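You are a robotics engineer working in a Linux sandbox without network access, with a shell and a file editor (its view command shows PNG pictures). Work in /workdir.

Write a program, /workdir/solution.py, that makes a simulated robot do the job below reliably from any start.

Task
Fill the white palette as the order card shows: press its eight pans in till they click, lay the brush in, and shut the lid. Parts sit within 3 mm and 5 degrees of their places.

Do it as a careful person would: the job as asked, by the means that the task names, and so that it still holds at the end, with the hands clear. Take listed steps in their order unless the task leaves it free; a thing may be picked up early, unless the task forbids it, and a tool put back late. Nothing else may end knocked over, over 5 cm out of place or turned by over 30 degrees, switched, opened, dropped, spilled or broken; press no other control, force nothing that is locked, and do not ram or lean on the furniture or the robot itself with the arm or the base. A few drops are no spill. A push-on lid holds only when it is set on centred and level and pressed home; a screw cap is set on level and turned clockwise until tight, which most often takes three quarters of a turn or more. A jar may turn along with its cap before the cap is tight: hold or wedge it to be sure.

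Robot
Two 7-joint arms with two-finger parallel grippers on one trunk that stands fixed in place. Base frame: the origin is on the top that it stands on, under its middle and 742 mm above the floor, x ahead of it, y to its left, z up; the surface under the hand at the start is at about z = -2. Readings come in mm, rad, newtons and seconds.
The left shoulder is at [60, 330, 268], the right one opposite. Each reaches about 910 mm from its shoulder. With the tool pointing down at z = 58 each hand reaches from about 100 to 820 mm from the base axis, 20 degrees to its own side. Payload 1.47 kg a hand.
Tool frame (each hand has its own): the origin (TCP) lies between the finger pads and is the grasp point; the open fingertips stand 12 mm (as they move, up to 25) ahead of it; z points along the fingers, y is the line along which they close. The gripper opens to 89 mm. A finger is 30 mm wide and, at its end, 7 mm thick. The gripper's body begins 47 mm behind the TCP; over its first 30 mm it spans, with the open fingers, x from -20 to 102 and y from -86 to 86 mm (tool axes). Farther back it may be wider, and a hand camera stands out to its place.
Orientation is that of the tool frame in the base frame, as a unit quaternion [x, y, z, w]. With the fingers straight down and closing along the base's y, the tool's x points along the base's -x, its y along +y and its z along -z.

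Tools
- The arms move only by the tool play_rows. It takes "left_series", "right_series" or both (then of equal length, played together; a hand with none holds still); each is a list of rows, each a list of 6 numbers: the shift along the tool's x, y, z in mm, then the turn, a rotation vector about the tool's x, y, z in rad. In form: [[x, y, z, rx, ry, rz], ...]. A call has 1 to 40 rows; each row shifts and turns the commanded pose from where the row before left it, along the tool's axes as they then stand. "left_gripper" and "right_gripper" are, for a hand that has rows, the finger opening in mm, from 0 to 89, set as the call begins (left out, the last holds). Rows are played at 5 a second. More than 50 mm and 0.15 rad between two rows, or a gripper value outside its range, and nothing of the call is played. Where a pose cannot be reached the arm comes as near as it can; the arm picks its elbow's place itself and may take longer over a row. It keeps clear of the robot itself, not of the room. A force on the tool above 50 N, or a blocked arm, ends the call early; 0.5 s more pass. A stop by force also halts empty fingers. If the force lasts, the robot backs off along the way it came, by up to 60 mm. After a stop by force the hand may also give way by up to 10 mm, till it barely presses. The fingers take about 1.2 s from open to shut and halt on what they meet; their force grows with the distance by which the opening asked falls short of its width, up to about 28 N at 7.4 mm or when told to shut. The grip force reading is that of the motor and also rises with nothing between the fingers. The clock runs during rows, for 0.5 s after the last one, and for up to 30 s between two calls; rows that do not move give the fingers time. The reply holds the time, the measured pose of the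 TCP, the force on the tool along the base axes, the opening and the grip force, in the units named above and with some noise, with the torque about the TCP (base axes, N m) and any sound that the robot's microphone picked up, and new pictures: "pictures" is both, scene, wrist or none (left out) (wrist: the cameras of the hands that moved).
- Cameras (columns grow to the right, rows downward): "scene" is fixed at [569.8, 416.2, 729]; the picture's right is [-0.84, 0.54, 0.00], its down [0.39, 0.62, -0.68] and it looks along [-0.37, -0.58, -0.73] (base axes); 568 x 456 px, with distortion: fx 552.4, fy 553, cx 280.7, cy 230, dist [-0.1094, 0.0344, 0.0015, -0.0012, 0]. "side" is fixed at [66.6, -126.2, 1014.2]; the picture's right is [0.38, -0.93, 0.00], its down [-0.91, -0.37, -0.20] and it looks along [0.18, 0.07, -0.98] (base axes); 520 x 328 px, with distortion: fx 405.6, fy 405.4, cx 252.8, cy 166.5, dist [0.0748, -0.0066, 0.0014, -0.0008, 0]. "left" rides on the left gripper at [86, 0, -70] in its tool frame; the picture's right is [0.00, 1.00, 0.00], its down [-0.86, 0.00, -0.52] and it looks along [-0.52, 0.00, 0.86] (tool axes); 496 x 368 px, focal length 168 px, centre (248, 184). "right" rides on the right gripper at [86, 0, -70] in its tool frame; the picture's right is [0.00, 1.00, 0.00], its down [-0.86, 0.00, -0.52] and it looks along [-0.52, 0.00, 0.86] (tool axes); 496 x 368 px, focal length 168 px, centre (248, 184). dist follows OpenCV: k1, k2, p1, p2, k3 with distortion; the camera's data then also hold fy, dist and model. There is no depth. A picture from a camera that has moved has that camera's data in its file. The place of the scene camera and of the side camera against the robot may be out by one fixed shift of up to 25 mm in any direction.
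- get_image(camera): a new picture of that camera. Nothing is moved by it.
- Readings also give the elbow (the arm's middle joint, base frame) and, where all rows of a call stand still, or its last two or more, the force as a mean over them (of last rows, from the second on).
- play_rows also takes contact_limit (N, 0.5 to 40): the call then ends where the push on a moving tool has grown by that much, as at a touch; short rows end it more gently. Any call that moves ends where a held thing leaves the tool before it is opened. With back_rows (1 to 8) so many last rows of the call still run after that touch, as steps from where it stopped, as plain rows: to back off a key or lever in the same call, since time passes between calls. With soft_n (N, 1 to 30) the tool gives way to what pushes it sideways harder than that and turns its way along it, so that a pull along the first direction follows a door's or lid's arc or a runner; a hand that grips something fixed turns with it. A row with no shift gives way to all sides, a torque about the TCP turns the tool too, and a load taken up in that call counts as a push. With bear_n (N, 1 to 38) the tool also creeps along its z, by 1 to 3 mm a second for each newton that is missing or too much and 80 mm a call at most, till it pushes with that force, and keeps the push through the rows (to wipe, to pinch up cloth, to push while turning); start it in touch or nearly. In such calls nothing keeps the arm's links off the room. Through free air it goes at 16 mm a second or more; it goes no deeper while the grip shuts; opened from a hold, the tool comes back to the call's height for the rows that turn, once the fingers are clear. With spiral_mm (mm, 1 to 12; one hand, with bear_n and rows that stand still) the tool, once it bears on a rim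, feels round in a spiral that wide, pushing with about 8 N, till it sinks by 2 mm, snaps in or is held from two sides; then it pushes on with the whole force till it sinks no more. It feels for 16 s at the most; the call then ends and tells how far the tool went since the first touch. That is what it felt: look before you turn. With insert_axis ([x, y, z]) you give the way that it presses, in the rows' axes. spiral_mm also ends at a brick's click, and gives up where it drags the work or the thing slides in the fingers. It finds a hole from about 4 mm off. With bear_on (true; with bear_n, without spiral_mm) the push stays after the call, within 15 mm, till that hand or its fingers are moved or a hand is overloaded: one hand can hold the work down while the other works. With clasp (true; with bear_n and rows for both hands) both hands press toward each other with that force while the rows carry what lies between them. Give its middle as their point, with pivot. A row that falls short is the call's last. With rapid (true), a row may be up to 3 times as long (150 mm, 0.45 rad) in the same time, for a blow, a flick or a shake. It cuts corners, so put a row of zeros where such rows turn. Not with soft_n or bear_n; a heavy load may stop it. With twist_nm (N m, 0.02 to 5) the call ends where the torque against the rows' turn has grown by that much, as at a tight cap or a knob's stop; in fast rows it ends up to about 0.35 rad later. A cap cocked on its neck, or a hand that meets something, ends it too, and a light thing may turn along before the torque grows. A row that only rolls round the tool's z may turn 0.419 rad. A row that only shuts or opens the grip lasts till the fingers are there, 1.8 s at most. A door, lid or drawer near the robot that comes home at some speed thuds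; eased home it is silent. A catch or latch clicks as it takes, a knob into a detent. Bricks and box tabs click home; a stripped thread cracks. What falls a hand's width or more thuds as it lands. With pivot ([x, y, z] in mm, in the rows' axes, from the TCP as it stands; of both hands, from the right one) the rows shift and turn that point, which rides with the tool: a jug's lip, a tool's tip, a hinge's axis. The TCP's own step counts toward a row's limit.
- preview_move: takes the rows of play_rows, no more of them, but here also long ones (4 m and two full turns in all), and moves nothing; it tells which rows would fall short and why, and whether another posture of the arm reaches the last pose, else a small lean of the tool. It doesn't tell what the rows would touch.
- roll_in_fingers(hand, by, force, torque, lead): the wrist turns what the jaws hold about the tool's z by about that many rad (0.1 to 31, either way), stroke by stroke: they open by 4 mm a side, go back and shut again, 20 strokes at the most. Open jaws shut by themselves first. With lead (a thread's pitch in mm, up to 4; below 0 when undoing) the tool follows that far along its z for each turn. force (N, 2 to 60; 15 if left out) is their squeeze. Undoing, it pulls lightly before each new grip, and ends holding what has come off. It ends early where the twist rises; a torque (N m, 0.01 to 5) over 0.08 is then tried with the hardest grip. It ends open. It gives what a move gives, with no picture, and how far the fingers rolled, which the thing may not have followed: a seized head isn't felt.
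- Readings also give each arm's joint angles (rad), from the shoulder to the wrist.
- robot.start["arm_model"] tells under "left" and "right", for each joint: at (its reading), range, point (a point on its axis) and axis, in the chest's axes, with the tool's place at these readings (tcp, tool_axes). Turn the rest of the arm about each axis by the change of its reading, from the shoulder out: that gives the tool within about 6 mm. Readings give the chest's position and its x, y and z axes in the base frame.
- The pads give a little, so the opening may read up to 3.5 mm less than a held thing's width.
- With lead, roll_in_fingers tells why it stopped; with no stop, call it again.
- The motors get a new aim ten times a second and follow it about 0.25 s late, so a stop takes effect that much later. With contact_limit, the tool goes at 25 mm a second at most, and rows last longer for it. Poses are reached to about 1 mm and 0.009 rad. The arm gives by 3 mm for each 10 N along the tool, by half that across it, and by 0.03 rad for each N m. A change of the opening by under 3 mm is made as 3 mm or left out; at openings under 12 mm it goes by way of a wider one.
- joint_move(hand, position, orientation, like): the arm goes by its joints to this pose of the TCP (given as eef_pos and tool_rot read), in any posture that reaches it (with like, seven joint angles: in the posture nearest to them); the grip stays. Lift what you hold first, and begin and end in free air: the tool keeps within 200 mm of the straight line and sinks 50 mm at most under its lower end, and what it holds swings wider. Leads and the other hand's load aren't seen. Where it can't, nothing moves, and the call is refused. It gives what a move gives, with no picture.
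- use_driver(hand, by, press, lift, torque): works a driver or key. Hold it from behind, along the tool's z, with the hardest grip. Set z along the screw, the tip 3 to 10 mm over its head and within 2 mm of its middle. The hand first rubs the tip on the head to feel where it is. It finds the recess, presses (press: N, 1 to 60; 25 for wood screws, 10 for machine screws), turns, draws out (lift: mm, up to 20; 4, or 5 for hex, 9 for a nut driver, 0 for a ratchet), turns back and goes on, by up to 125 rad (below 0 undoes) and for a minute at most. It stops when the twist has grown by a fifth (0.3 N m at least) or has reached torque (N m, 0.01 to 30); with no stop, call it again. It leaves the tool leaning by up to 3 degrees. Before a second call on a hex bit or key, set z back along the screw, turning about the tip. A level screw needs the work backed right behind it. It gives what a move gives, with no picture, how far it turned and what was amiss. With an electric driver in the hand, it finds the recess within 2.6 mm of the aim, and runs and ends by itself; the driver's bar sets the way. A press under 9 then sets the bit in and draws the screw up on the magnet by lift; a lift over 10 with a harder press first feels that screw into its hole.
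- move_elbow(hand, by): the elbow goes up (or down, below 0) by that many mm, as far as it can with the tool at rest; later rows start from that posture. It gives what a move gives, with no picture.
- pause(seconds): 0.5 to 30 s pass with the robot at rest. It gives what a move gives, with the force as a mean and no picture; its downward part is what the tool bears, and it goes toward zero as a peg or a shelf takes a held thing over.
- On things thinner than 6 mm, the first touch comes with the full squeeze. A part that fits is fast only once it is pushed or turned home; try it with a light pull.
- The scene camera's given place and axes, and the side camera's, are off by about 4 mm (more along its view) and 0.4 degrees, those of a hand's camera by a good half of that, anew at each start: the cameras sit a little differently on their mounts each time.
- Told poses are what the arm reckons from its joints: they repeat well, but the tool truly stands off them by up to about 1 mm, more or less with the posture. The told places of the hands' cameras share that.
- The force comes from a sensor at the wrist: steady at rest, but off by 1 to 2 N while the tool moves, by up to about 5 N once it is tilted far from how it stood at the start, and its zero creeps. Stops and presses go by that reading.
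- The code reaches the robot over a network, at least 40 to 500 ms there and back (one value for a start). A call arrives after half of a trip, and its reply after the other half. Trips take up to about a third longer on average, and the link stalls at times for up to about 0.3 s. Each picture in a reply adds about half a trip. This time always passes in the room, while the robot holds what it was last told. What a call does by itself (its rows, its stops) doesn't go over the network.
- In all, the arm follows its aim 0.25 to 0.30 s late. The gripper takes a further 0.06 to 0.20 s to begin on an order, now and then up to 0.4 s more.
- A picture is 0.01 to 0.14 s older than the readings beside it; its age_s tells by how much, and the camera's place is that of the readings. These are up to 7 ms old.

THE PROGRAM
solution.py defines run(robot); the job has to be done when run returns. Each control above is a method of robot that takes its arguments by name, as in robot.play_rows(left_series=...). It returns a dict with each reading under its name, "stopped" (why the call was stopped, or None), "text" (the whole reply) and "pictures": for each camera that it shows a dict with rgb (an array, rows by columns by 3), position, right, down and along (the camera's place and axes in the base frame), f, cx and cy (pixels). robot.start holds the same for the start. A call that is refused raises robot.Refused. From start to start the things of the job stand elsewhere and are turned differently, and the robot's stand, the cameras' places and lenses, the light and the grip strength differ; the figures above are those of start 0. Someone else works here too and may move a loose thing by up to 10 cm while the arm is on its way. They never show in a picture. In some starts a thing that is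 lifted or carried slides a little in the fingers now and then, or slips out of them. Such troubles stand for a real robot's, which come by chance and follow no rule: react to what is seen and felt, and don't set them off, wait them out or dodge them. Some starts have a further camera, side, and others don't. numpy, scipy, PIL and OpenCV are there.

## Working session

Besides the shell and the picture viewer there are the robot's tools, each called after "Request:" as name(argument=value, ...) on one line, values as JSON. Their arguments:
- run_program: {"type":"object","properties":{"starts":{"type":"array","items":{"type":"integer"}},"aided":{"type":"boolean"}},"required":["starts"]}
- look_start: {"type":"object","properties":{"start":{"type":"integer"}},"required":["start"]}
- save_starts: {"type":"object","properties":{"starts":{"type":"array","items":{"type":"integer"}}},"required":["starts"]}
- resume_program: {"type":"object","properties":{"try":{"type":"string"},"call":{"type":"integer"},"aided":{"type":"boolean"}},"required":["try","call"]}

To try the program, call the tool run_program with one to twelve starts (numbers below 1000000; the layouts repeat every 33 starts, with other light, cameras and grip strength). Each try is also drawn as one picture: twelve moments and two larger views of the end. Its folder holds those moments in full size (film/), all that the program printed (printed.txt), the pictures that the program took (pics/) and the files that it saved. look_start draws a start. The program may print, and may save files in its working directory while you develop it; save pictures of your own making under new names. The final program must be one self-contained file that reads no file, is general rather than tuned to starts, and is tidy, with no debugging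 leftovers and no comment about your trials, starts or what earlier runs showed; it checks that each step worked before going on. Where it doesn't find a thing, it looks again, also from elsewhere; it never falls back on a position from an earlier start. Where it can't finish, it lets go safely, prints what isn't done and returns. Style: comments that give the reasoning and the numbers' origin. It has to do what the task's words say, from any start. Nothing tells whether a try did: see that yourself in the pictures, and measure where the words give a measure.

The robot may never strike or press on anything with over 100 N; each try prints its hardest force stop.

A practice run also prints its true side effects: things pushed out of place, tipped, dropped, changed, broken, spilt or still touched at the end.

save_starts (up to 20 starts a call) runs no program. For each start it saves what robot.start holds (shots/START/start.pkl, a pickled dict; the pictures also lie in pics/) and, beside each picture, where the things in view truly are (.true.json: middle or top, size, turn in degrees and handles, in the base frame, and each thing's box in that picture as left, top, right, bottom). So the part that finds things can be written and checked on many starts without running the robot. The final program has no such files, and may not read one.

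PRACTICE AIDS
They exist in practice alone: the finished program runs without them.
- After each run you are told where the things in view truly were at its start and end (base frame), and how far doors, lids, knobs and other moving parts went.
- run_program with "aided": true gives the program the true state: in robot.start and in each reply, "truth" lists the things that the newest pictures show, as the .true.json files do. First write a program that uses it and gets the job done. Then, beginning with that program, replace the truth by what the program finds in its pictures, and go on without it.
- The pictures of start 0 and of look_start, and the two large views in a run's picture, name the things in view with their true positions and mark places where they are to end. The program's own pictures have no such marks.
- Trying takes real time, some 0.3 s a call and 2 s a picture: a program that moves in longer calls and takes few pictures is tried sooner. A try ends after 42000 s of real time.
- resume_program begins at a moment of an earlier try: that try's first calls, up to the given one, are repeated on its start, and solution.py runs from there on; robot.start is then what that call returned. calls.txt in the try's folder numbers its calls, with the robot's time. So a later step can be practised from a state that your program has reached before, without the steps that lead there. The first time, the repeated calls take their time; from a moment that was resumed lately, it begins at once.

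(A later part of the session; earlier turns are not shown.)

```bash
cd /workdir && cat src/s2_plan.py
```

```text
# =============================================================================================
# The room and the ways through it
# =============================================================================================
class Box:
    """A thing or an obstacle: its middle, axes and size. Rounding turns it into a cylinder."""

    def __init__(self, p, R, size, rounding=0.):
        self.p, self.R, self.size = np.array(p, float), np.array(R, float), np.array(size, float)
        self.rounding = rounding

    @property
    def yaw(self):
        return heading(self.R[:, 1]) - np.pi / 2

    def at(self, *local):
        return self.p + self.R @ np.array(local, float)

    def local(self, points):
        return (points - self.p) @ self.R

    def spheres(self):
        """Spheres that fill the box, in its own frame."""
        r = self.size.min() / 2
        ticks = [np.linspace(r - side / 2, side / 2 - r, int(np.ceil(side / r / 2))) for side in self.size]
        return np.array([(*centre, r) for centre in itertools.product(*ticks)])


def box_distance(points, boxes):
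    """Distance from each point to the nearest of the boxes, negative inside."""
    nearest = np.full(points.shape[:-1], np.inf)
    for box in boxes:
        x, y, z = np.moveaxis(abs(box.local(points)) - box.size / 2 + [box.rounding, box.rounding, 0], -1, 0)
        flat = np.hypot(x.clip(0), y.clip(0)) + np.maximum(x, y).clip(None, 0) - box.rounding
        nearest = np.minimum(nearest, np.hypot(flat.clip(0), z.clip(0)) + np.maximum(flat, z).clip(None, 0))
    return nearest


def sphere_gap(a, radii_a, b, radii_b):
    """Smallest gap between two sets of spheres, for each posture."""
    squared = (a * a).sum(-1)[..., None] + (b * b).sum(-1)[..., None, :] - 2 * a @ np.swapaxes(b, -1, -2)
    return (np.sqrt(squared.clip(0)) - radii_a[:, None] - radii_b).min((-1, -2))


# The robot's fixed parts: the camera mast (foot, neck, plate, leaning pole), then each arm's
# flange and the sockets behind it.
STAND = [Box((0, 0, 25), np.eye(3), (114, 114, 54), 57), Box((0, 0, 75), np.eye(3), (96, 96, 56), 48),
         Box((-25, 0, 109), np.eye(3), (192, 58, 22)), Box((-69, 0, 370), turn(1, -.23), (44, 44, 520), 10)]
STAND += [Box((60, 330 * side, 6), np.eye(3), (128, 128, 24), 64) for side in (1, -1)]
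STAND += [Box((2, 330 * side, 55), np.eye(3), (44, 70, 60)) for side in (1, -1)]


class Room:
    """What is known about the table and the things on it."""

    def __init__(self):
        self.table = -5.  # a first guess, as the robot stands on the table; vision and touch refine it
        self.things = {}  # the loose things by name
        self.palette = None
        self.lid_angle = None
        self.filled = set()  # the wells with a pan in them
        self.fixed = []  # the card, the cartons and whatever else must stay untouched
        self.posture = {}
        self.failed = collections.Counter()  # grips that came to nothing, so that others get their turn

    def changed(self, **changes):
        """A copy for trying out a plan."""
        room = copy.copy(self)
        room.things, room.posture = dict(self.things), dict(self.posture)
        vars(room).update(changes)
        return room

    def lid(self, angle=None):
        R = self.palette.R @ turn(0, -(self.lid_angle if angle is None else angle))
        length = LID_LENGTH + 6  # with its tab
        return Box(self.palette.at(*HINGE) + R @ [0, -length / 2, LID_THICKNESS / 2], R,
                   (DECK[0], length, LID_THICKNESS))

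    def deck(self, height=16.):
        """The palette's base; by default as high as the pans and the brush stand in it."""
        return Box(self.palette.at(0, 0, height / 2), self.palette.R, (*DECK[:2], height))

    def seat(self, well, bottom=4.):
        """A pan in its well, or for None the brush in its trough, with its bottom that high."""
        if well is None:
            return Box(self.palette.at(0, TROUGH_V, bottom + BRUSH[2] / 2), self.palette.R, BRUSH)
        return Box(self.palette.at(WELL_U[well], WELL_V, bottom + PAN[2] / 2), self.palette.R, PAN)

    def over_deck(self, point):
        return (abs(self.palette.local(point))[:2] < DECK[:2] / 2 + 3).all()

    def obstacles(self, ignore=()):
        named = dict(self.things)
        if self.palette is not None:
            named.update(deck=self.deck(), lid=self.lid())
        return STAND + self.fixed + [box for name, box in named.items() if name not in ignore]

    def clearance(self, hand, q, tool, ignore=()):
        """The least room round the arm in each posture. Ignoring 'table' lets the fingers touch it."""
        centres, radii = arm_spheres(hand, q, tool)
        ends = np.cumsum([len(spheres) for spheres in ARM_SPHERES])
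        radii[:ends[-1]] += ARM_ROOM
        gap = sphere_gap(centres[:, ends[3] + 3:], radii[ends[3] + 3:] - ARM_ROOM,
                         centres[:, :ends[1]], radii[:ends[1]])
        centres, radii = centres[:, ends[0]:], radii[ends[0]:]
        other = OTHER[hand]
        gap = np.minimum(gap, sphere_gap(centres, radii, *arm_spheres(other, self.posture[other], hand_spheres(89))))
        above = centres[..., 2] - self.table
        if 'table' in ignore:
            above[:, radii < 10] = np.inf
        return np.minimum(gap, (np.minimum(above, box_distance(centres, self.obstacles(ignore))) - radii).min(1))


def best_posture(room, hand, p, R, tool, ignore=(), wanted=12.):
    """The plainest posture for a pose that leaves room round the arm, with its cost, or None."""
    q = postures(hand, p, R)
    q = q[np.argsort(strain(q))]
    q = q[strain(q) < 3]
    if not len(q):
        return None
    # What the hand itself runs into, no posture can mend.
    most = (box_distance(placed(tool, p, R), room.obstacles(ignore)) - tool[:, 3]).min()
    if most < 0:
        return None
    gap = room.clearance(hand, q[:1], tool, ignore)
    if gap[0] < min(wanted, most - .01):
        q = q[::len(q) // 16 + 1]
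        gap = room.clearance(hand, q, tool, ignore)
    cost = strain(q[:len(gap)]) + 2 * (1 - gap / wanted).clip(0) ** 2 + 1e3 * (gap < 0)
    best = np.argmin(cost)
    return (q[best], cost[best]) if gap[best] >= 0 else None


def follow(room, hand, q, R, points, tool, ignore=(), least=0.):
    """The last posture of a straight move through the points, or None if it can't be made."""
    path = [q]
    for p in points:
        q = nearest_posture(hand, p, R, q)
        if q is None or abs(q - path[-1])[3:].max() > .6:
            return None
        path.append(q)
    return q if room.clearance(hand, np.array(path[1:]), tool, ignore).min() >= least else None


def between(hand, a, b):
    """Postures on the joints' straight way from a to b, some 15 mm apart at the tool."""
    p = link_frames(hand, np.linspace(a, b, 9))[-1][0]
    length = np.linalg.norm(np.diff(p, axis=0), axis=1).sum() + 110 * abs(b - a).max()
    return np.linspace(a, b, int(length / 15) + 3)


def find_way(room, hand, goal, tool, spare=18., ignore=()):
    """Postures that lead to the goal round all obstacles, or None: a lazily checked roadmap."""
    start = room.posture[hand]
    ends = np.array([start, goal])
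    end_p, end_R = link_frames(hand, ends)[-1]
    end_gap = room.clearance(hand, ends, tool, ignore)

    def free(q):
        # Next to either end there need be no more room than there is at that end.
        away = np.linalg.norm(link_frames(hand, q)[-1][0][:, None] - end_p, axis=2)
        need = np.minimum((end_gap - 3 + .04 * away).min(1), spare)
        return room.clearance(hand, q, tool, ignore) >= np.maximum(need, min(end_gap.min() - 1, 0))

    if free(between(hand, start, goal)).all():
        return [goal]
    nodes = [start, goal]
    for (q, p, R), rise in itertools.product(zip(ends, end_p, end_R), (25, 60, 110, 180)):
        nodes += [nearest_posture(hand, p + rise * UP, R, q), nearest_posture(hand, p - rise * R[:, 2], R, q)]
    nodes = [q for q in nodes if q is not None]
    rng, blocked, clear = np.random.default_rng(0), set(), set()
    bearings = [heading(p - SHOULDER[hand]) for p in end_p]
    for widen in (.2, .5, 1., 1.):
        for _ in range(30):
            bearing = rng.uniform(min(bearings) - widen, max(bearings) + widen)
            p = SHOULDER[hand] + turn(2, bearing)[:, 0] * rng.uniform(190, 560)
            p[2] = end_p[:, 2].min() + rng.uniform(0, 350 * widen)
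            q = plain_posture(hand, p, pointing_down(bearing))
            if q is not None:
                q[6] = rng.choice([start[6], goal[6], rng.uniform(*sorted(ends[:, 6]))])
                nodes += [q] if free(q[None])[0] else []
        q = np.array(nodes)
        p = link_frames(hand, q)[-1][0] * [1, 1, 2]  # climbing counts double, so loads stay low
        length = np.linalg.norm(p[:, None] - p, axis=2) + 100 * abs(q[:, None] - q).max(2) + 100
        for _ in range(150):
            for i, j in blocked:
                length[i, j] = length[j, i] = 0
            before = dijkstra(length, indices=1, return_predecessors=True)[1]
            if before[0] < 0:
                break
            way = [0]
            while way[-1] != 1:
                way.append(before[way[-1]])
            for leg in zip(way, way[1:]):
                if leg not in clear and not free(between(hand, q[leg[0]], q[leg[1]])).all():
                    blocked.add(leg)
                    break
                clear.add(leg)
            else:
                return list(q[way[1:]])
    return None


# Postures of an idle arm, upright and folded outward. Its shoulder bulges by 124 mm on one side,
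# which these turn outward, backward or forward, out of the working arm's way.
PARKS = [np.array([q1, q2, -np.pi / 2 - q1, 2. - lean, 0, np.pi - 2, 0])
         for q1, q2, lean in ((-2.9, .25, .06), (1.3, -.25, .25), (-1.57, .25, .25))]


def parks(room, hand):
    """The parks for an arm, beginning with the one that it is in, if any."""
    return sorted(PARKS, key=lambda park: abs(park - room.posture[hand]).max() > .3)


class Reach:
    """A way to bring one hand to a pose: straight in from a point above, where it can look first."""

    def __init__(self, hand, p, R, opening, back, posture, cost, other):
        self.hand, self.p, self.R, self.opening = hand, p, R, opening
        self.back, self.posture = back, posture  # from the pose to that point, and the joints there
        self.cost, self.other = cost, other  # other is the idle arm's park


def plan_reach(room, hand, p, R, opening, ignore=(), back=40.):
    """How a hand can get to a pose with the other arm parked; None if it can't."""
    tool, ignore, other = hand_spheres(opening), ('table', *ignore), OTHER[hand]
    if (box_distance(placed(tool, p, R), room.obstacles(ignore)) < tool[:, 3]).any():
        return None
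    best = None
    for rank, park in enumerate(parks(room, other)):
        extra = .3 if rank else .15 * (abs(park - room.posture[other]).max() > .3)
        if best is not None and best.cost < extra + .1:
            break
        trial = room.changed(posture={**room.posture, other: park})
        found = best_posture(trial, hand, p, R, tool, ignore)
        if found is None or (best is not None and best.cost <= found[1] + extra):
            continue
        for far, way in itertools.product((back, .6 * back), (-R[:, 2], UP)):
            q = follow(trial, hand, found[0], R, p + np.outer([.25, .5, .75, 1], far * way), tool, ignore)
            if q is not None:
                best = Reach(hand, p, R, opening, far * way, q, found[1] + extra + .5 * (far < back), park)
                break
    return best


class Grip:
    """How a hand holds a thing.

    quarter counts quarter turns about the vertical, and shift moves the thing along the pads.
    A final grip is one in which it goes into the palette: the fingertips then stay 3 mm above
    its bottom, since a pan sinks 2.5 mm into its well before it meets the catch.
    """

    def __init__(self, quarter, tilt, shift, final):
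        self.quarter, self.tilt, self.shift, self.final = quarter, tilt, shift, final
        self.tip_gap = 3. if final else 1.5

    def width(self, thing):
        return thing.size[1 - self.quarter % 2]

    def pose(self, thing):
        yaw = thing.yaw + self.quarter * np.pi / 2
        R, width = pointing_down(yaw, self.tilt), self.width(thing)
        # Tilted fingers hold with their low corner, so that part of the pad goes to the middle.
        p = thing.p - self.shift * turn(2, yaw)[:, 0] - R @ [-10 * np.sin(2 * self.tilt), 0, finger_reach(width) - 4]
        p[2] = thing.p[2] - thing.size[2] / 2 + self.tip_gap - low_corner(R, width)[2]
        return p, R


Option = collections.namedtuple('Option', 'cost grip reach')
NO_OPTION = Option(np.inf, None, None)


def cheapest(options):
    return min(options, key=lambda option: option.cost, default=NO_OPTION)


def press_pose(room, well, grip):
    """Where the shut fingers press a pan that was set in with that grip."""
    seat = room.seat(well, 5.5)
    p, R = grip.pose(seat)
    top = seat.at(0, 0, PAN[2] / 2) - low_corner(R, 0)
    return (top if grip.tilt else np.r_[p[:2], top[2]]), R


def plan_places(room, well, hands=HANDS):
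    """The ways to set a pan into its well, or the brush into its trough."""
    seat, options = room.seat(well, 5.5), []
    for hand, quarter, tilt in itertools.product(hands, (0, 2), (0, .25, -.25)):
        # The fingers are 10 mm wider than a pan and would land on its neighbour, so they stand out
        # toward an empty well. Tilted ones clear both neighbours.
        sides = [] if tilt or well is None else [side for side in (1, -1) if well + side not in room.filled]
        for side in sides or [0]:
            grip = Grip(quarter, tilt, 4 * side * (quarter - 1), True)
            reach = plan_reach(room, hand, *grip.pose(seat), grip.width(seat) + 7, ('deck',))
            if reach and (well is None or plan_reach(room, hand, *press_pose(room, well, grip), 0, ('deck',))):
                options.append(Option(reach.cost + 2 * abs(tilt), grip, reach))
    return options


def plan_pick(room, name, hand, grip):
    """The way to take a thing in one grip, with the fingers as wide as its neighbours allow."""
    thing = room.things[name]
    ignore = (name, 'deck') if room.over_deck(thing.p) else (name,)
    for extra, play in ((0, 14), (.7, 8)):
        reach = plan_reach(room, hand, *grip.pose(thing), grip.width(thing) + play, ignore)
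        if reach is not None:
            tried = room.failed[name, hand, grip.quarter, grip.tilt]
            return Option(reach.cost + extra + 1.5 * tried, grip, reach)
    return NO_OPTION


def plan_final_pick(room, name, places):
    """The best way to take a thing so that it can go straight on to one of the places."""
    best, tried = NO_OPTION, set()
    for place in sorted(places, key=lambda option: option.cost):
        hand, tilt, shift = hold = place.reach.hand, place.grip.tilt, place.grip.shift
        if hold in tried or place.cost > best.cost - .1:
            continue
        tried.add(hold)
        pick = cheapest(plan_pick(room, name, hand, Grip(quarter, tilt, shift, True)) for quarter in (0, 2))
        best = cheapest([best, pick._replace(cost=pick.cost + place.cost)])
    return best


def plan_any_pick(room, name, limit):
    """The best way to take a thing anyhow, for less than limit."""
    quarters, shifts = ((0, 2), (0, 22, -22)) if name == 'brush' else (range(4), (0,))
    best = NO_OPTION
    for tilt, shift, quarter, hand in itertools.product((0, .25, -.25, .45, -.45, .65, -.62, .8), shifts, quarters, HANDS):
        extra = 2 * abs(tilt) + abs(shift) / 20
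        if extra + .1 < min(limit, best.cost):
            pick = plan_pick(room, name, hand, Grip(quarter, tilt, shift, False))
            best = cheapest([best, pick._replace(cost=pick.cost + extra)])
    return best


def lies_flat(room, name):
    """False for a thing on the palette, and for a brush that may lean on something."""
    thing = room.things[name]
    if name != 'brush':
        return not room.over_deck(thing.p)
    axis = np.linspace(thing.at(-62, 0, 0), thing.at(62, 0, 0), 20)
    return box_distance(axis, room.obstacles((name,))[len(STAND):]).min() > 2


def plan_fetch(room, name, well):
    """The best next step toward putting a thing in, as (Option, angle for the lid).

    A grip that isn't final means laying the thing aside and taking it anew, which costs 1.2;
    swinging the lid out of the way or back costs 1.
    """
    bare = room.changed()
    del bare.things[name]
    open_angle = LID_OPEN if room.lid_angle < LID_OPEN - .12 else room.lid_angle
    open_places = plan_places(bare.changed(lid_angle=open_angle), well)
    best, best_angle = NO_OPTION, room.lid_angle
    for angle in [room.lid_angle] + [a for a in (open_angle, 1.75, 1.4, 1.05, .8) if abs(a - room.lid_angle) > .1]:
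        swing = float(angle != room.lid_angle)
        if swing + cheapest(open_places).cost >= best.cost:
            break
        trial = room.changed(lid_angle=angle)
        places = open_places if angle == open_angle else plan_places(bare.changed(lid_angle=angle), well)
        pick = plan_final_pick(trial, name, places) if lies_flat(room, name) else NO_OPTION
        later = 1.2 + min(cheapest(places).cost, cheapest(open_places).cost + 1)
        aside = plan_any_pick(trial, name, min(pick.cost, best.cost - swing) - later)
        pick = cheapest([pick, aside._replace(cost=aside.cost + later)])
        if pick.cost + swing < best.cost:
            best, best_angle = pick._replace(cost=pick.cost + swing), angle
    return best, best_angle


def plan_aside(room, hand, name, well, grip, held):
    """A free spot for the thing in the hand, from which it can be taken in a final grip."""
    # Whichever way the table stands, it covers this area between the arms.
    spots = np.array([(x, y, room.table + held.size[2] / 2) for x in range(150, 401, 15) for y in range(-270, 271, 15)])
    space = np.minimum(*(box_distance(spots + height * UP, room.obstacles()) for height in (0, 70)))
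    space -= held.size.max() / 2
    merit = space.clip(None, 75) - .04 * np.linalg.norm(spots - held.p, axis=1) - 1e3 * (space < 15)
    after = room.changed(lid_angle=max(room.lid_angle, LID_OPEN - .03))
    places, best = plan_places(after, well), NO_OPTION
    while merit.max() > -500 and best.cost > cheapest(places).cost + .6:
        spot = spots[merit.argmax()]
        merit[np.linalg.norm(spots - spot, axis=1) < 60] = -1e3
        for spin in np.radians([0, 45, -45, 90, -90, 135, -135, 180]):
            after.things[name] = thing = Box(spot, turn(2, held.yaw + spin), held.size)
            reach = plan_reach(room, hand, *grip.pose(thing), grip.width(thing) + 10)
            if reach is not None and reach.cost < best.cost:
                onward = min(plan_final_pick(after, name, places).cost, 20)
                best = cheapest([best, Option(reach.cost + onward + .05 * abs(spin), grip, reach)])
    return best


def lid_push(room, angle, closing, u, R):
    """The TCP of shut fingers that push the lid at that angle, 14 mm in from its free edge."""
    F, v = room.palette.R @ turn(0, -angle), room.palette.R[:, 1]
    rim = room.palette.at(u, *HINGE[1:]) + F @ [0, -LID_LENGTH - 2, LID_THICKNESS * closing]
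    # They push the edge with their side, except where the lid's top faces up at them.
    tip = rim + 14 * (F[:, 1] if closing and F[:, 2] @ R[:, 2] < 0 else R[:, 2])
    tip += (1 if closing else -1) * (abs(v @ R[:, :2]) @ [15, 8]) * v
    return tip - R[:, 2] * finger_reach(0) + 15 * abs(R[2, 0]) * UP


def plan_lid(room, target):
    """How to push the lid along its arc to an angle, as (Reach, u), or None."""
    sense = np.sign(target - room.lid_angle)
    angles = np.linspace(room.lid_angle, target, 5)
    choices = itertools.product((0, .3, -.3), (0, 45, -45, 92, -92), (.17, .1), range(4), HANDS)
    best, least = None, np.inf
    for tilt, u, run_up, quarter, hand in choices:
        extra = 2 * abs(tilt) + abs(u) / 120 + .5 * (run_up < .17)
        if extra + .1 >= least:
            continue
        R = pointing_down(room.palette.yaw + quarter * np.pi / 2, tilt)
        reach = plan_reach(room, hand, lid_push(room, angles[0] - sense * run_up, sense < 0, u, R), R, 0)
        if reach is None or reach.cost + extra >= least:
            continue
        q, trial = reach.posture, room.changed(posture={**room.posture, OTHER[hand]: reach.other})
        for angle in angles:
            # The lid is taken to be a little ahead, so that the intended touch doesn't count.
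            trial.lid_angle, p = angle + .12 * sense, lid_push(room, angle, sense < 0, u, R)
            q = follow(trial, hand, q, R, [p - 30 * R[:, 2], p], hand_spheres(0), ('deck',))
            if q is None:
                break
        else:
            best, least = (reach, u), reach.cost + extra
    return best
```

```bash
cd /workdir && cat src/s3_arms.py src/s7_job.py
```

```text
# =============================================================================================
# Moving the arms
# =============================================================================================
class Setback(Exception):
    """A step didn't work out; the job takes a new look and tries again."""


class PaletteLost(Setback):
    """A setback after which the palette itself has to be found again."""


def rows_through(start, poses):
    """The rows of play_rows that lead from one pose through the others."""
    rows = []
    for (p0, R0), (p1, R1) in zip([start] + poses, poses):
        rows.append(np.r_[(p1 - p0) @ R0, Rotation.from_matrix(R0.T @ R1).as_rotvec()].tolist())
    return rows


class Arms:
    """The robot's controls in terms of poses in the base frame."""

    def __init__(self, robot, room):
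        self.robot, self.room = robot, room
        self.heard = ''
        self.note(robot.start)
        # Rows count from the commanded pose, which differs from the measured one under load.
        self.aim = {hand: self.pose(hand) for hand in HANDS}

    def note(self, reply):
        self.reading = reply
        self.heard += ' '.join(line for line in reply.get('text', '').splitlines() if line.startswith('heard'))
        self.room.posture = {hand: np.array(reply[f'{hand}_joint angles']) for hand in HANDS}
        return reply

    def pose(self, hand):
        return (np.array(self.reading[f'{hand}_eef_pos']),
                Rotation.from_quat(self.reading[f'{hand}_tool_rot']).as_matrix())

    def opening(self, hand):
        return self.reading[f'{hand}_gripper_width']

    def force(self, hand):
        return np.array(self.reading[f'{hand}_ft_force'])

    def play(self, hand, poses, opening=None, **options):
        """One row to each pose. A stop that wasn't asked for is a setback."""
        if opening is not None:
            options[f'{hand}_gripper'] = float(opening)
        for first in range(0, len(poses), 40):
            part = poses[first:first + 40]
            rows = rows_through(self.aim[hand], part)
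            reply = self.note(self.robot.play_rows(**{f'{hand}_series': rows}, **options))
            if not reply['stopped']:
                self.aim[hand] = part[-1]
            elif 'as much as was asked' in reply['stopped']:
                start, (end, R) = self.aim[hand][0], part[-1]
                way = (end - start) / np.linalg.norm(end - start)
                self.aim[hand] = start + way * ((self.pose(hand)[0] - start) @ way), R
                break
            else:
                self.aim[hand] = self.pose(hand)
                raise Setback(reply['stopped'])
        return reply

    def move(self, hand, p, R=None, step=25., rest=0, **options):
        """Straight to a pose, then some rows at rest."""
        p0, R0 = self.aim[hand]
        spin = np.zeros(3) if R is None else Rotation.from_matrix(R0.T @ R).as_rotvec()
        count = int(max(np.linalg.norm(p - p0) / step, np.linalg.norm(spin) / .13)) + 1
        shares = np.r_[np.arange(1, count + 1) / count, np.ones(rest)]
        poses = [(p0 + (p - p0) * s, R0 @ Rotation.from_rotvec(spin * s).as_matrix()) for s in shares]
        return self.play(hand, poses, **options)

    def shift(self, hand, by, **options):
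        return self.move(hand, self.aim[hand][0] + by, **options)

    def touch(self, hand, by, limit=3., step=1.5):
        """Feel along a line; True at a touch. The limit lies above the 2 N that motion alone reads."""
        return bool(self.shift(hand, by, step=step, contact_limit=limit)['stopped'])

    def press(self, hand, sound):
        """From a touch, push down in steps of 6 N till the sound is heard, and let go; True if it was."""
        start, idle = self.aim[hand][0], self.force(hand)
        self.heard = ''
        for depth in (4, 2, 2, 2, 2, 2, 1.5, 1.5, 1.5):  # the arm gives 1 mm for 3 N
            force = self.force(hand) - idle
            if sound in self.heard or force[2] > 39:  # catches take 35 N at most, and calls stop at 50 N
                break
            # Under load the tool strays sideways and would drag the palette: give way to that force.
            self.shift(hand, np.r_[.15 * force[:2], -depth], rest=2)
        self.move(hand, start + 2 * UP, step=6)
        return sound in self.heard

    def set_opening(self, hand, opening):
        self.play(hand, [self.aim[hand]], opening)
        return self.opening(hand)

    def swing(self, hand, q):
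        """To a posture by the joints."""
        p, R = link_frames(hand, q)[-1]
        try:
            reply = self.robot.joint_move(hand=hand, position=p.tolist(), like=q.tolist(),
                                          orientation=Rotation.from_matrix(R).as_quat().tolist())
        except self.robot.Refused as refusal:
            raise Setback(f'the {hand} arm refuses its way: {refusal}') from refusal
        self.note(reply)
        self.aim[hand] = self.pose(hand) if reply['stopped'] else (p, R)
        if reply['stopped']:
            raise Setback(reply['stopped'])

    def travel(self, hand, goal, load=None, ignore=()):
        """Round the obstacles to a posture; load is the Box that the hand holds, in its frame."""
        tool = hand_spheres(self.opening(hand))
        if load is not None:
            spheres = load.spheres()
            tool = np.r_[tool, np.c_[placed(spheres, load.p, load.R), spheres[:, 3]]]
        way = find_way(self.room, hand, goal, tool, 18., ignore) or find_way(self.room, hand, goal, tool, 5., ignore)
        if way is None:
            raise Setback(f'the {hand} arm finds no free way')
        for q in way:
            self.swing(hand, q)

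    def park(self, hand, q=None):
        q = parks(self.room, hand)[0] if q is None else q
        if abs(self.room.posture[hand] - q).max() > .3:
            self.travel(hand, q)

    def approach(self, reach, load=None):
        """To the point above a pose. Empty fingers travel at the narrower of their two openings."""
        hand = reach.hand
        self.park(OTHER[hand], reach.other)
        change = 0 if load is not None else reach.opening - self.opening(hand)
        if change < -1.5:
            self.set_opening(hand, reach.opening)
        self.travel(hand, reach.posture, load)
        if change > 1.5:
            self.set_opening(hand, reach.opening)

    def back_off(self, hand):
        """Out from among the things after a setback: back along the fingers or straight up."""
        p, R = self.aim[hand] = self.pose(hand)
        tool = hand_spheres(self.opening(hand))

        def space(by):
            centres = placed(tool, p + by, R)
            gaps = np.minimum(box_distance(centres, self.room.obstacles()), centres[:, 2] - self.room.table)
            return (gaps - tool[:, 3]).min()

        if space(0) < 20:
            self.shift(hand, max((-40 * R[:, 2], 40 * UP, 0 * UP), key=lambda by: space(by) + space(by / 2)), step=12)


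# =============================================================================================
# The job
# =============================================================================================
Held = collections.namedtuple('Held', 'hand name well grip load')  # load is its Box in the tool frame


class Job:
    def __init__(self, robot):
        self.room = Room()
        self.arms = Arms(robot, self.room)
        self.eyes = Eyes(robot, self.arms, self.room)
        self.held = None
        self.order = None

    # ---- taking and laying down

    def carried(self):
        """The held thing in the base frame."""
        (p, R), load = self.arms.pose(self.held.hand), self.held.load
        return Box(p + R @ load.p, R @ load.R, load.size)

    def in_tool(self, hand, thing):
        p, R = self.arms.pose(hand)
        return Box((thing.p - p) @ R, R.T @ thing.R, thing.size)

    def descend(self, reach, p, R):
        """Down the planned way to a corrected pose, and on till something is felt; returns the way back."""
        arms, hand = self.arms, reach.hand
        way = [p + reach.back * share for share in (1, .7, .4, 6 / reach.back[2])]
        ignore = ('table', 'deck', *self.room.things)
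        if follow(self.room, hand, self.room.posture[hand], R, way, hand_spheres(reach.opening), ignore, -4) is None:
            raise Setback('the way down is no longer free')
        arms.move(hand, way[0], R)
        if not (arms.touch(hand, way[-1] - way[0], 5, 4) or arms.touch(hand, -17 * UP)):
            raise Setback('the hand feels no ground')
        if np.linalg.norm(arms.pose(hand)[0] - arms.aim[hand][0]) > 3:
            raise Setback('the arm falls short')
        return way[0]

    def pick(self, name, well, option):
        """Take a thing; False if a close look shows that it lies otherwise than planned."""
        room, arms, (_, grip, reach) = self.room, self.arms, option
        hand, planned = reach.hand, room.things[name]
        room.failed[name, hand, grip.quarter, grip.tilt] += 1
        arms.approach(reach)
        self.eyes.glance(self.eyes.view(hand))
        thing = room.things[name]
        p, R = grip.pose(thing)
        tool = hand_spheres(reach.opening)
        neighbours = [box for other, box in room.things.items() if other != name]
        if (not self.eyes.trust[name] or np.linalg.norm(thing.p - planned.p) > 12
                or abs(wrap(thing.yaw - planned.yaw)) > .25
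                or (box_distance(placed(tool, p, R), neighbours) < tool[:, 3] - 2).any()):
            room.failed[name, hand, grip.quarter, grip.tilt] -= .9
            return False
        above = self.descend(reach, p, R)
        width = grip.width(thing)
        ground = arms.pose(hand)[0][2] + low_corner(R, reach.opening)[2]
        arms.shift(hand, (grip.tip_gap + low_corner(R, reach.opening)[2] - low_corner(R, width)[2]) * UP)
        # Asking for 8 mm less than the width gives the full grip.
        if abs(arms.set_opening(hand, width - 8) - width) > 2.5:
            arms.set_opening(hand, reach.opening)
            self.eyes.trust[name] = MISSING
            raise Setback(f'the fingers missed the {name} one')
        room.failed[name, hand, grip.quarter, grip.tilt] -= 1
        thing = room.things.pop(name)
        load = self.in_tool(hand, Box([*thing.p[:2], ground + thing.size[2] / 2], thing.R, thing.size))
        load.p[1] = 0  # the fingers centre what they grip
        self.held = Held(hand, name, well, grip, load)
        self.eyes.taken.add(name)
        arms.play(hand, [(point, R) for point in np.linspace(arms.aim[hand][0] + 5 * UP, above, 4)])
        return True

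    def still_holds(self):
        return abs(self.arms.opening(self.held.hand) - self.held.grip.width(self.held.load)) < 4

    def forget_load(self, trust):
        """The held thing now lies under the hand."""
        thing, name = self.carried(), self.held.name
        thing.p[2] = self.room.table + thing.size[2] / 2 + DECK[2] * self.room.over_deck(thing.p)
        self.room.things[name] = Box(thing.p, turn(2, thing.yaw), thing.size)
        self.eyes.taken.discard(name)
        self.eyes.trust[name] = trust
        self.held = None

    def release(self, play):
        if not self.still_holds():
            raise Setback('the load is gone')
        self.arms.set_opening(self.held.hand, self.held.grip.width(self.held.load) + play)
        self.forget_load(SEEN)

    def lay_aside(self):
        hand, name, well, grip, load = self.held
        reach = plan_aside(self.room, hand, name, well, grip, self.carried()).reach
        if reach is None:
            raise Setback('there is no free spot on the table')
        self.arms.approach(reach, load)
        above = self.descend(reach, reach.p, reach.R)
        self.release(10)
        self.arms.move(hand, above, step=12)

    def fetch(self, wells):
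        """Get one of the things, given as {name: well}, into a hand in a final grip."""
        room = self.room
        for _ in range(10):
            for name in wells:
                self.eyes.seek(name)
            plans = [(*plan_fetch(room, name, well), name) for name, well in wells.items()]
            option, angle, name = min(plans, key=lambda plan: plan[0].cost)
            wells = {name: wells[name]}
            if option.reach is None:
                self.eyes.trust[name] = GLIMPSED
                raise Setback(f'neither hand can reach the {name} one')
            if angle != room.lid_angle:
                self.swing_lid(angle)
            elif self.pick(name, wells[name], option):
                if option.grip.final:
                    return
                self.lay_aside()
        raise Setback('the thing keeps getting away')

    # ---- the palette

    def hover(self):
        """Bring the held thing over its place and measure the palette; returns (Option, View)."""
        hand, _, well, grip, load = self.held
        for _ in range(4):
            option = cheapest(place for place in plan_places(self.room, well, [hand])
                              if (place.grip.tilt, place.grip.shift) == (grip.tilt, grip.shift))
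            if option.reach is None:
                break
            self.arms.approach(option.reach, load)
            if not self.still_holds():
                raise Setback('the load is gone')
            view = self.eyes.view(hand)
            if self.measure_palette(view):
                return option, view
        raise Setback("the place can't be reached in this grip")

    def measure_palette(self, view):
        thing = self.carried()
        return self.eyes.check_palette(view, [Box(thing.p, thing.R, thing.size + 5)])

    def feel_into_well(self, hand, target):
        """Set the held pan down round the target, a TCP at the deck's height, till it sinks in.

        The well leaves only 0.5 mm on each side, about what vision and the arm are good for.
        Each miss rules out the places round it, and the next try goes where most chance is left.
        """
        arms, axes = self.arms, self.room.palette.R[:, :2]
        offsets = patch((7, 5), spacing=.2)
        chance = (1 + ((offsets / [1.1, .8]) ** 2).sum(1)) ** -2.5
        fits = (abs(offsets[:, None] - offsets) < .45).all(2)
        for _ in range(14):
            (aim, R), stands = arms.aim[hand], arms.pose(hand)[0]
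            goal = aim + target + axes @ offsets[(fits @ chance).argmax()] - stands
            # Always coming from the same side makes the joints stick in the same way.
            side = 2 * turn(2, heading(goal - SHOULDER[hand]))[:, 1]
            arms.play(hand, [(aim + 3 * UP, R), (goal + 4 * UP + side, R), (goal + 2 * UP, R)])
            arms.touch(hand, -7 * UP, step=.8)
            landed = arms.pose(hand)[0] - target
            if landed[2] < -1.3:
                return True
            chance[(abs(offsets - landed @ axes) < .45).all(1)] *= .1
        return False

    def set_pan(self, wells):
        room, arms = self.room, self.arms
        self.fetch(wells)
        (_, grip, reach), view = self.hover()
        hand, name, well = self.held[:3]
        # Set down 4 mm off on purpose, the pan stands on the deck. That gives the deck's height by
        # feel, and a picture in which the pan and its well compare without parallax.
        seat = room.seat(well, DECK[2])
        R = grip.pose(seat)[1]
        self.held = self.held._replace(load=self.in_tool(hand, find_held_pan(view, self.carried(), 6)))
        above = self.descend(reach, seat.at(0, 4, 0) - R @ self.held.load.p, R)
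        view = self.eyes.view(hand)
        if not self.measure_palette(view):
            raise Setback('the palette has moved')
        seat, pan = room.seat(well, DECK[2]), self.carried()
        pan.p[2] = seat.p[2]
        if not self.feel_into_well(hand, arms.pose(hand)[0] + seat.p - find_held_pan(view, pan, 2).p):
            raise Setback(f"the {name} pan doesn't go into its well")
        # A pan slides in the grip at 20 N, which is less than its catch may need: press from above.
        top = arms.aim[hand][0] + press_pose(room, well, grip)[0] - grip.pose(room.seat(well, 5.5))[0]
        self.release(7)
        arms.play(hand, [(np.r_[arms.aim[hand][0][:2], top[2] + 5], R), (top + 5 * UP, R)])
        arms.set_opening(hand, 0)
        clicked = arms.touch(hand, -10 * UP) and arms.press(hand, 'snap')
        arms.move(hand, above, step=15)
        if not clicked:
            raise Setback(f"the {name} pan didn't click")
        room.filled.add(well)
        del room.things[name]
        self.eyes.taken.add(name)

    def lay_brush(self):
        room, arms = self.room, self.arms
        self.fetch({'brush': None})
        (_, grip, reach), view = self.hover()
        hand, seat = self.held.hand, room.seat(None)
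        R = grip.pose(seat)[1]
        load = self.in_tool(hand, find_held_brush(view, self.carried()))
        above = self.descend(reach, seat.p - R @ load.p, R)
        self.release(7)
        arms.move(hand, above, step=8)
        view = self.eyes.view(hand)
        self.eyes.check_palette(view, [seat])
        brush, seat = self.eyes.on_deck(view, 'brush', 13), room.seat(None)
        if brush is None:
            self.eyes.trust['brush'] = MISSING
            raise Setback("the brush isn't in its trough")
        room.things['brush'] = brush
        if np.linalg.norm(seat.local(brush.p)[:2]) > 3 or abs(wrap(brush.yaw - seat.yaw, np.pi)) > np.radians(4):
            raise Setback('the brush lies askew')
        del room.things['brush']
        self.eyes.taken.add('brush')

    def swing_lid(self, target):
        """Push the lid to an angle. It must go along its arc, for the palette slides at 1 N."""
        room, arms = self.room, self.arms
        for _ in range(4):
            plan = plan_lid(room, target)
            if plan is None:
                raise Setback("neither hand can reach the lid")
            reach, u = plan
            hand, R, before = reach.hand, reach.R, room.palette
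            arms.approach(reach)
            if self.eyes.check_palette(self.eyes.view(hand)):
                break
        else:
            raise Setback('the palette keeps moving')
        closing = target < room.lid_angle
        arms.move(hand, room.palette.at(*before.local(reach.p)) + reach.back)
        if arms.touch(hand, -reach.back, 5, 4):
            raise Setback('the fingers are stopped on their way to the lid')
        angles = np.linspace(room.lid_angle, target, int(abs(target - room.lid_angle) / .06) + 2)
        arc = [lid_push(room, angle, closing, u, R) for angle in angles]
        points = [*np.linspace(arms.aim[hand][0], arc[0], 4)[1:-1], *arc]
        if arms.play(hand, [(point, R) for point in points], contact_limit=9)['stopped']:
            arms.aim[hand] = arms.pose(hand)
        away = arms.aim[hand][0] + (6 if closing else -6) * room.lid(target).R[:, 2] * [1, 1, closing]
        arms.play(hand, [(away - rise * R[:, 2], R) for rise in (0, 10, 22, 35)])
        room.lid_angle = target
        view = self.eyes.view(hand)
        self.eyes.check_palette(view)
        seen = find_lid_angle([view], room)
        if abs(seen - target) > .2:
            room.lid_angle = seen
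            raise Setback("the lid didn't follow")

    def shut_lid(self):
        room, arms = self.room, self.arms
        if room.lid_angle > 1.2 and plan_lid(room, .1) is None:
            self.swing_lid(1.)
        if room.lid_angle > .2:
            self.swing_lid(.1)
        options = []
        for hand, quarter, tilt, u in itertools.product(HANDS, range(4), (0, .3, -.3), (0, 35, -35)):
            # The catch is at the middle of the front bar.
            R = pointing_down(room.palette.yaw + quarter * np.pi / 2, tilt)
            p = room.palette.at(u, HINGE[1] - LID_LENGTH + 7, HINGE[2] + LID_THICKNESS + 3) - low_corner(R, 0)
            reach = plan_reach(room, hand, p, R, 0, ('deck', 'lid'))
            if reach is not None:
                options.append(Option(reach.cost + 2 * abs(tilt) + abs(u) / 40, None, reach))
        reach = cheapest(options).reach
        if reach is None:
            raise Setback("neither hand can reach the lid's catch")
        arms.approach(reach)
        arms.heard = ''
        above = self.descend(reach, reach.p, reach.R)
        clicked = 'click' in arms.heard or arms.press(reach.hand, 'click')
        arms.move(reach.hand, above, step=15)
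        if not clicked:
            raise PaletteLost("the lid didn't click")

    # ---- the whole

    def recover(self, setback):
        """Back to empty hands that are clear of everything."""
        if self.held is not None and not self.still_holds():
            self.forget_load(MISSING)
        for hand in HANDS:
            self.arms.back_off(hand)
        if self.held is not None:
            self.lay_aside()
        if isinstance(setback, PaletteLost):
            self.eyes.seek_palette()

    def attempt(self, step, *arguments, tries=6):
        """Repeat a step till it works; False if it never does."""
        setback = None
        for _ in range(tries):
            try:
                if setback is not None or self.held is not None:
                    self.recover(setback)
                step(*arguments)
                return True
            except Setback as error:
                setback = error
                print(f'Setback: {error}')
        return False

    def survey(self):
        # A repeated round looks from other places.
        shift = self.eyes.rng.uniform(-50, 50, 3) * bool(self.eyes.offset)
        self.order = self.eyes.survey(shift)

    def work(self):
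        """Do the steps in their order; returns what isn't done."""
        if not self.attempt(self.survey):
            return ['the pans', 'the brush', 'the lid']
        filled, given_up = self.room.filled, set()
        while len(filled | given_up) < len(self.order):
            left = [well for well in range(len(self.order)) if well not in filled | given_up]
            # The row grows from one pan outward, so that each new pan has an empty well beside it.
            wells = [well for well in left if {well - 1, well + 1} & (filled | given_up)] or left
            if not self.attempt(self.set_pan, {self.order[well]: well for well in wells}):
                given_up.add(wells[0])
        if given_up:
            return [f'the {self.order[well]} pan' for well in sorted(given_up)] + ['the brush', 'the lid']
        if not self.attempt(self.lay_brush):
            return ['the brush', 'the lid']
        return [] if self.attempt(self.shut_lid) else ['the lid']

    def withdraw(self):
        for hand in HANDS:
            self.arms.back_off(hand)
            self.arms.park(hand)


def run(robot):
    job = Job(robot)
    undone = job.work()
    job.attempt(job.withdraw)
    print('Not done: ' + ', '.join(undone) if undone else 'The palette is filled and shut.')
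```

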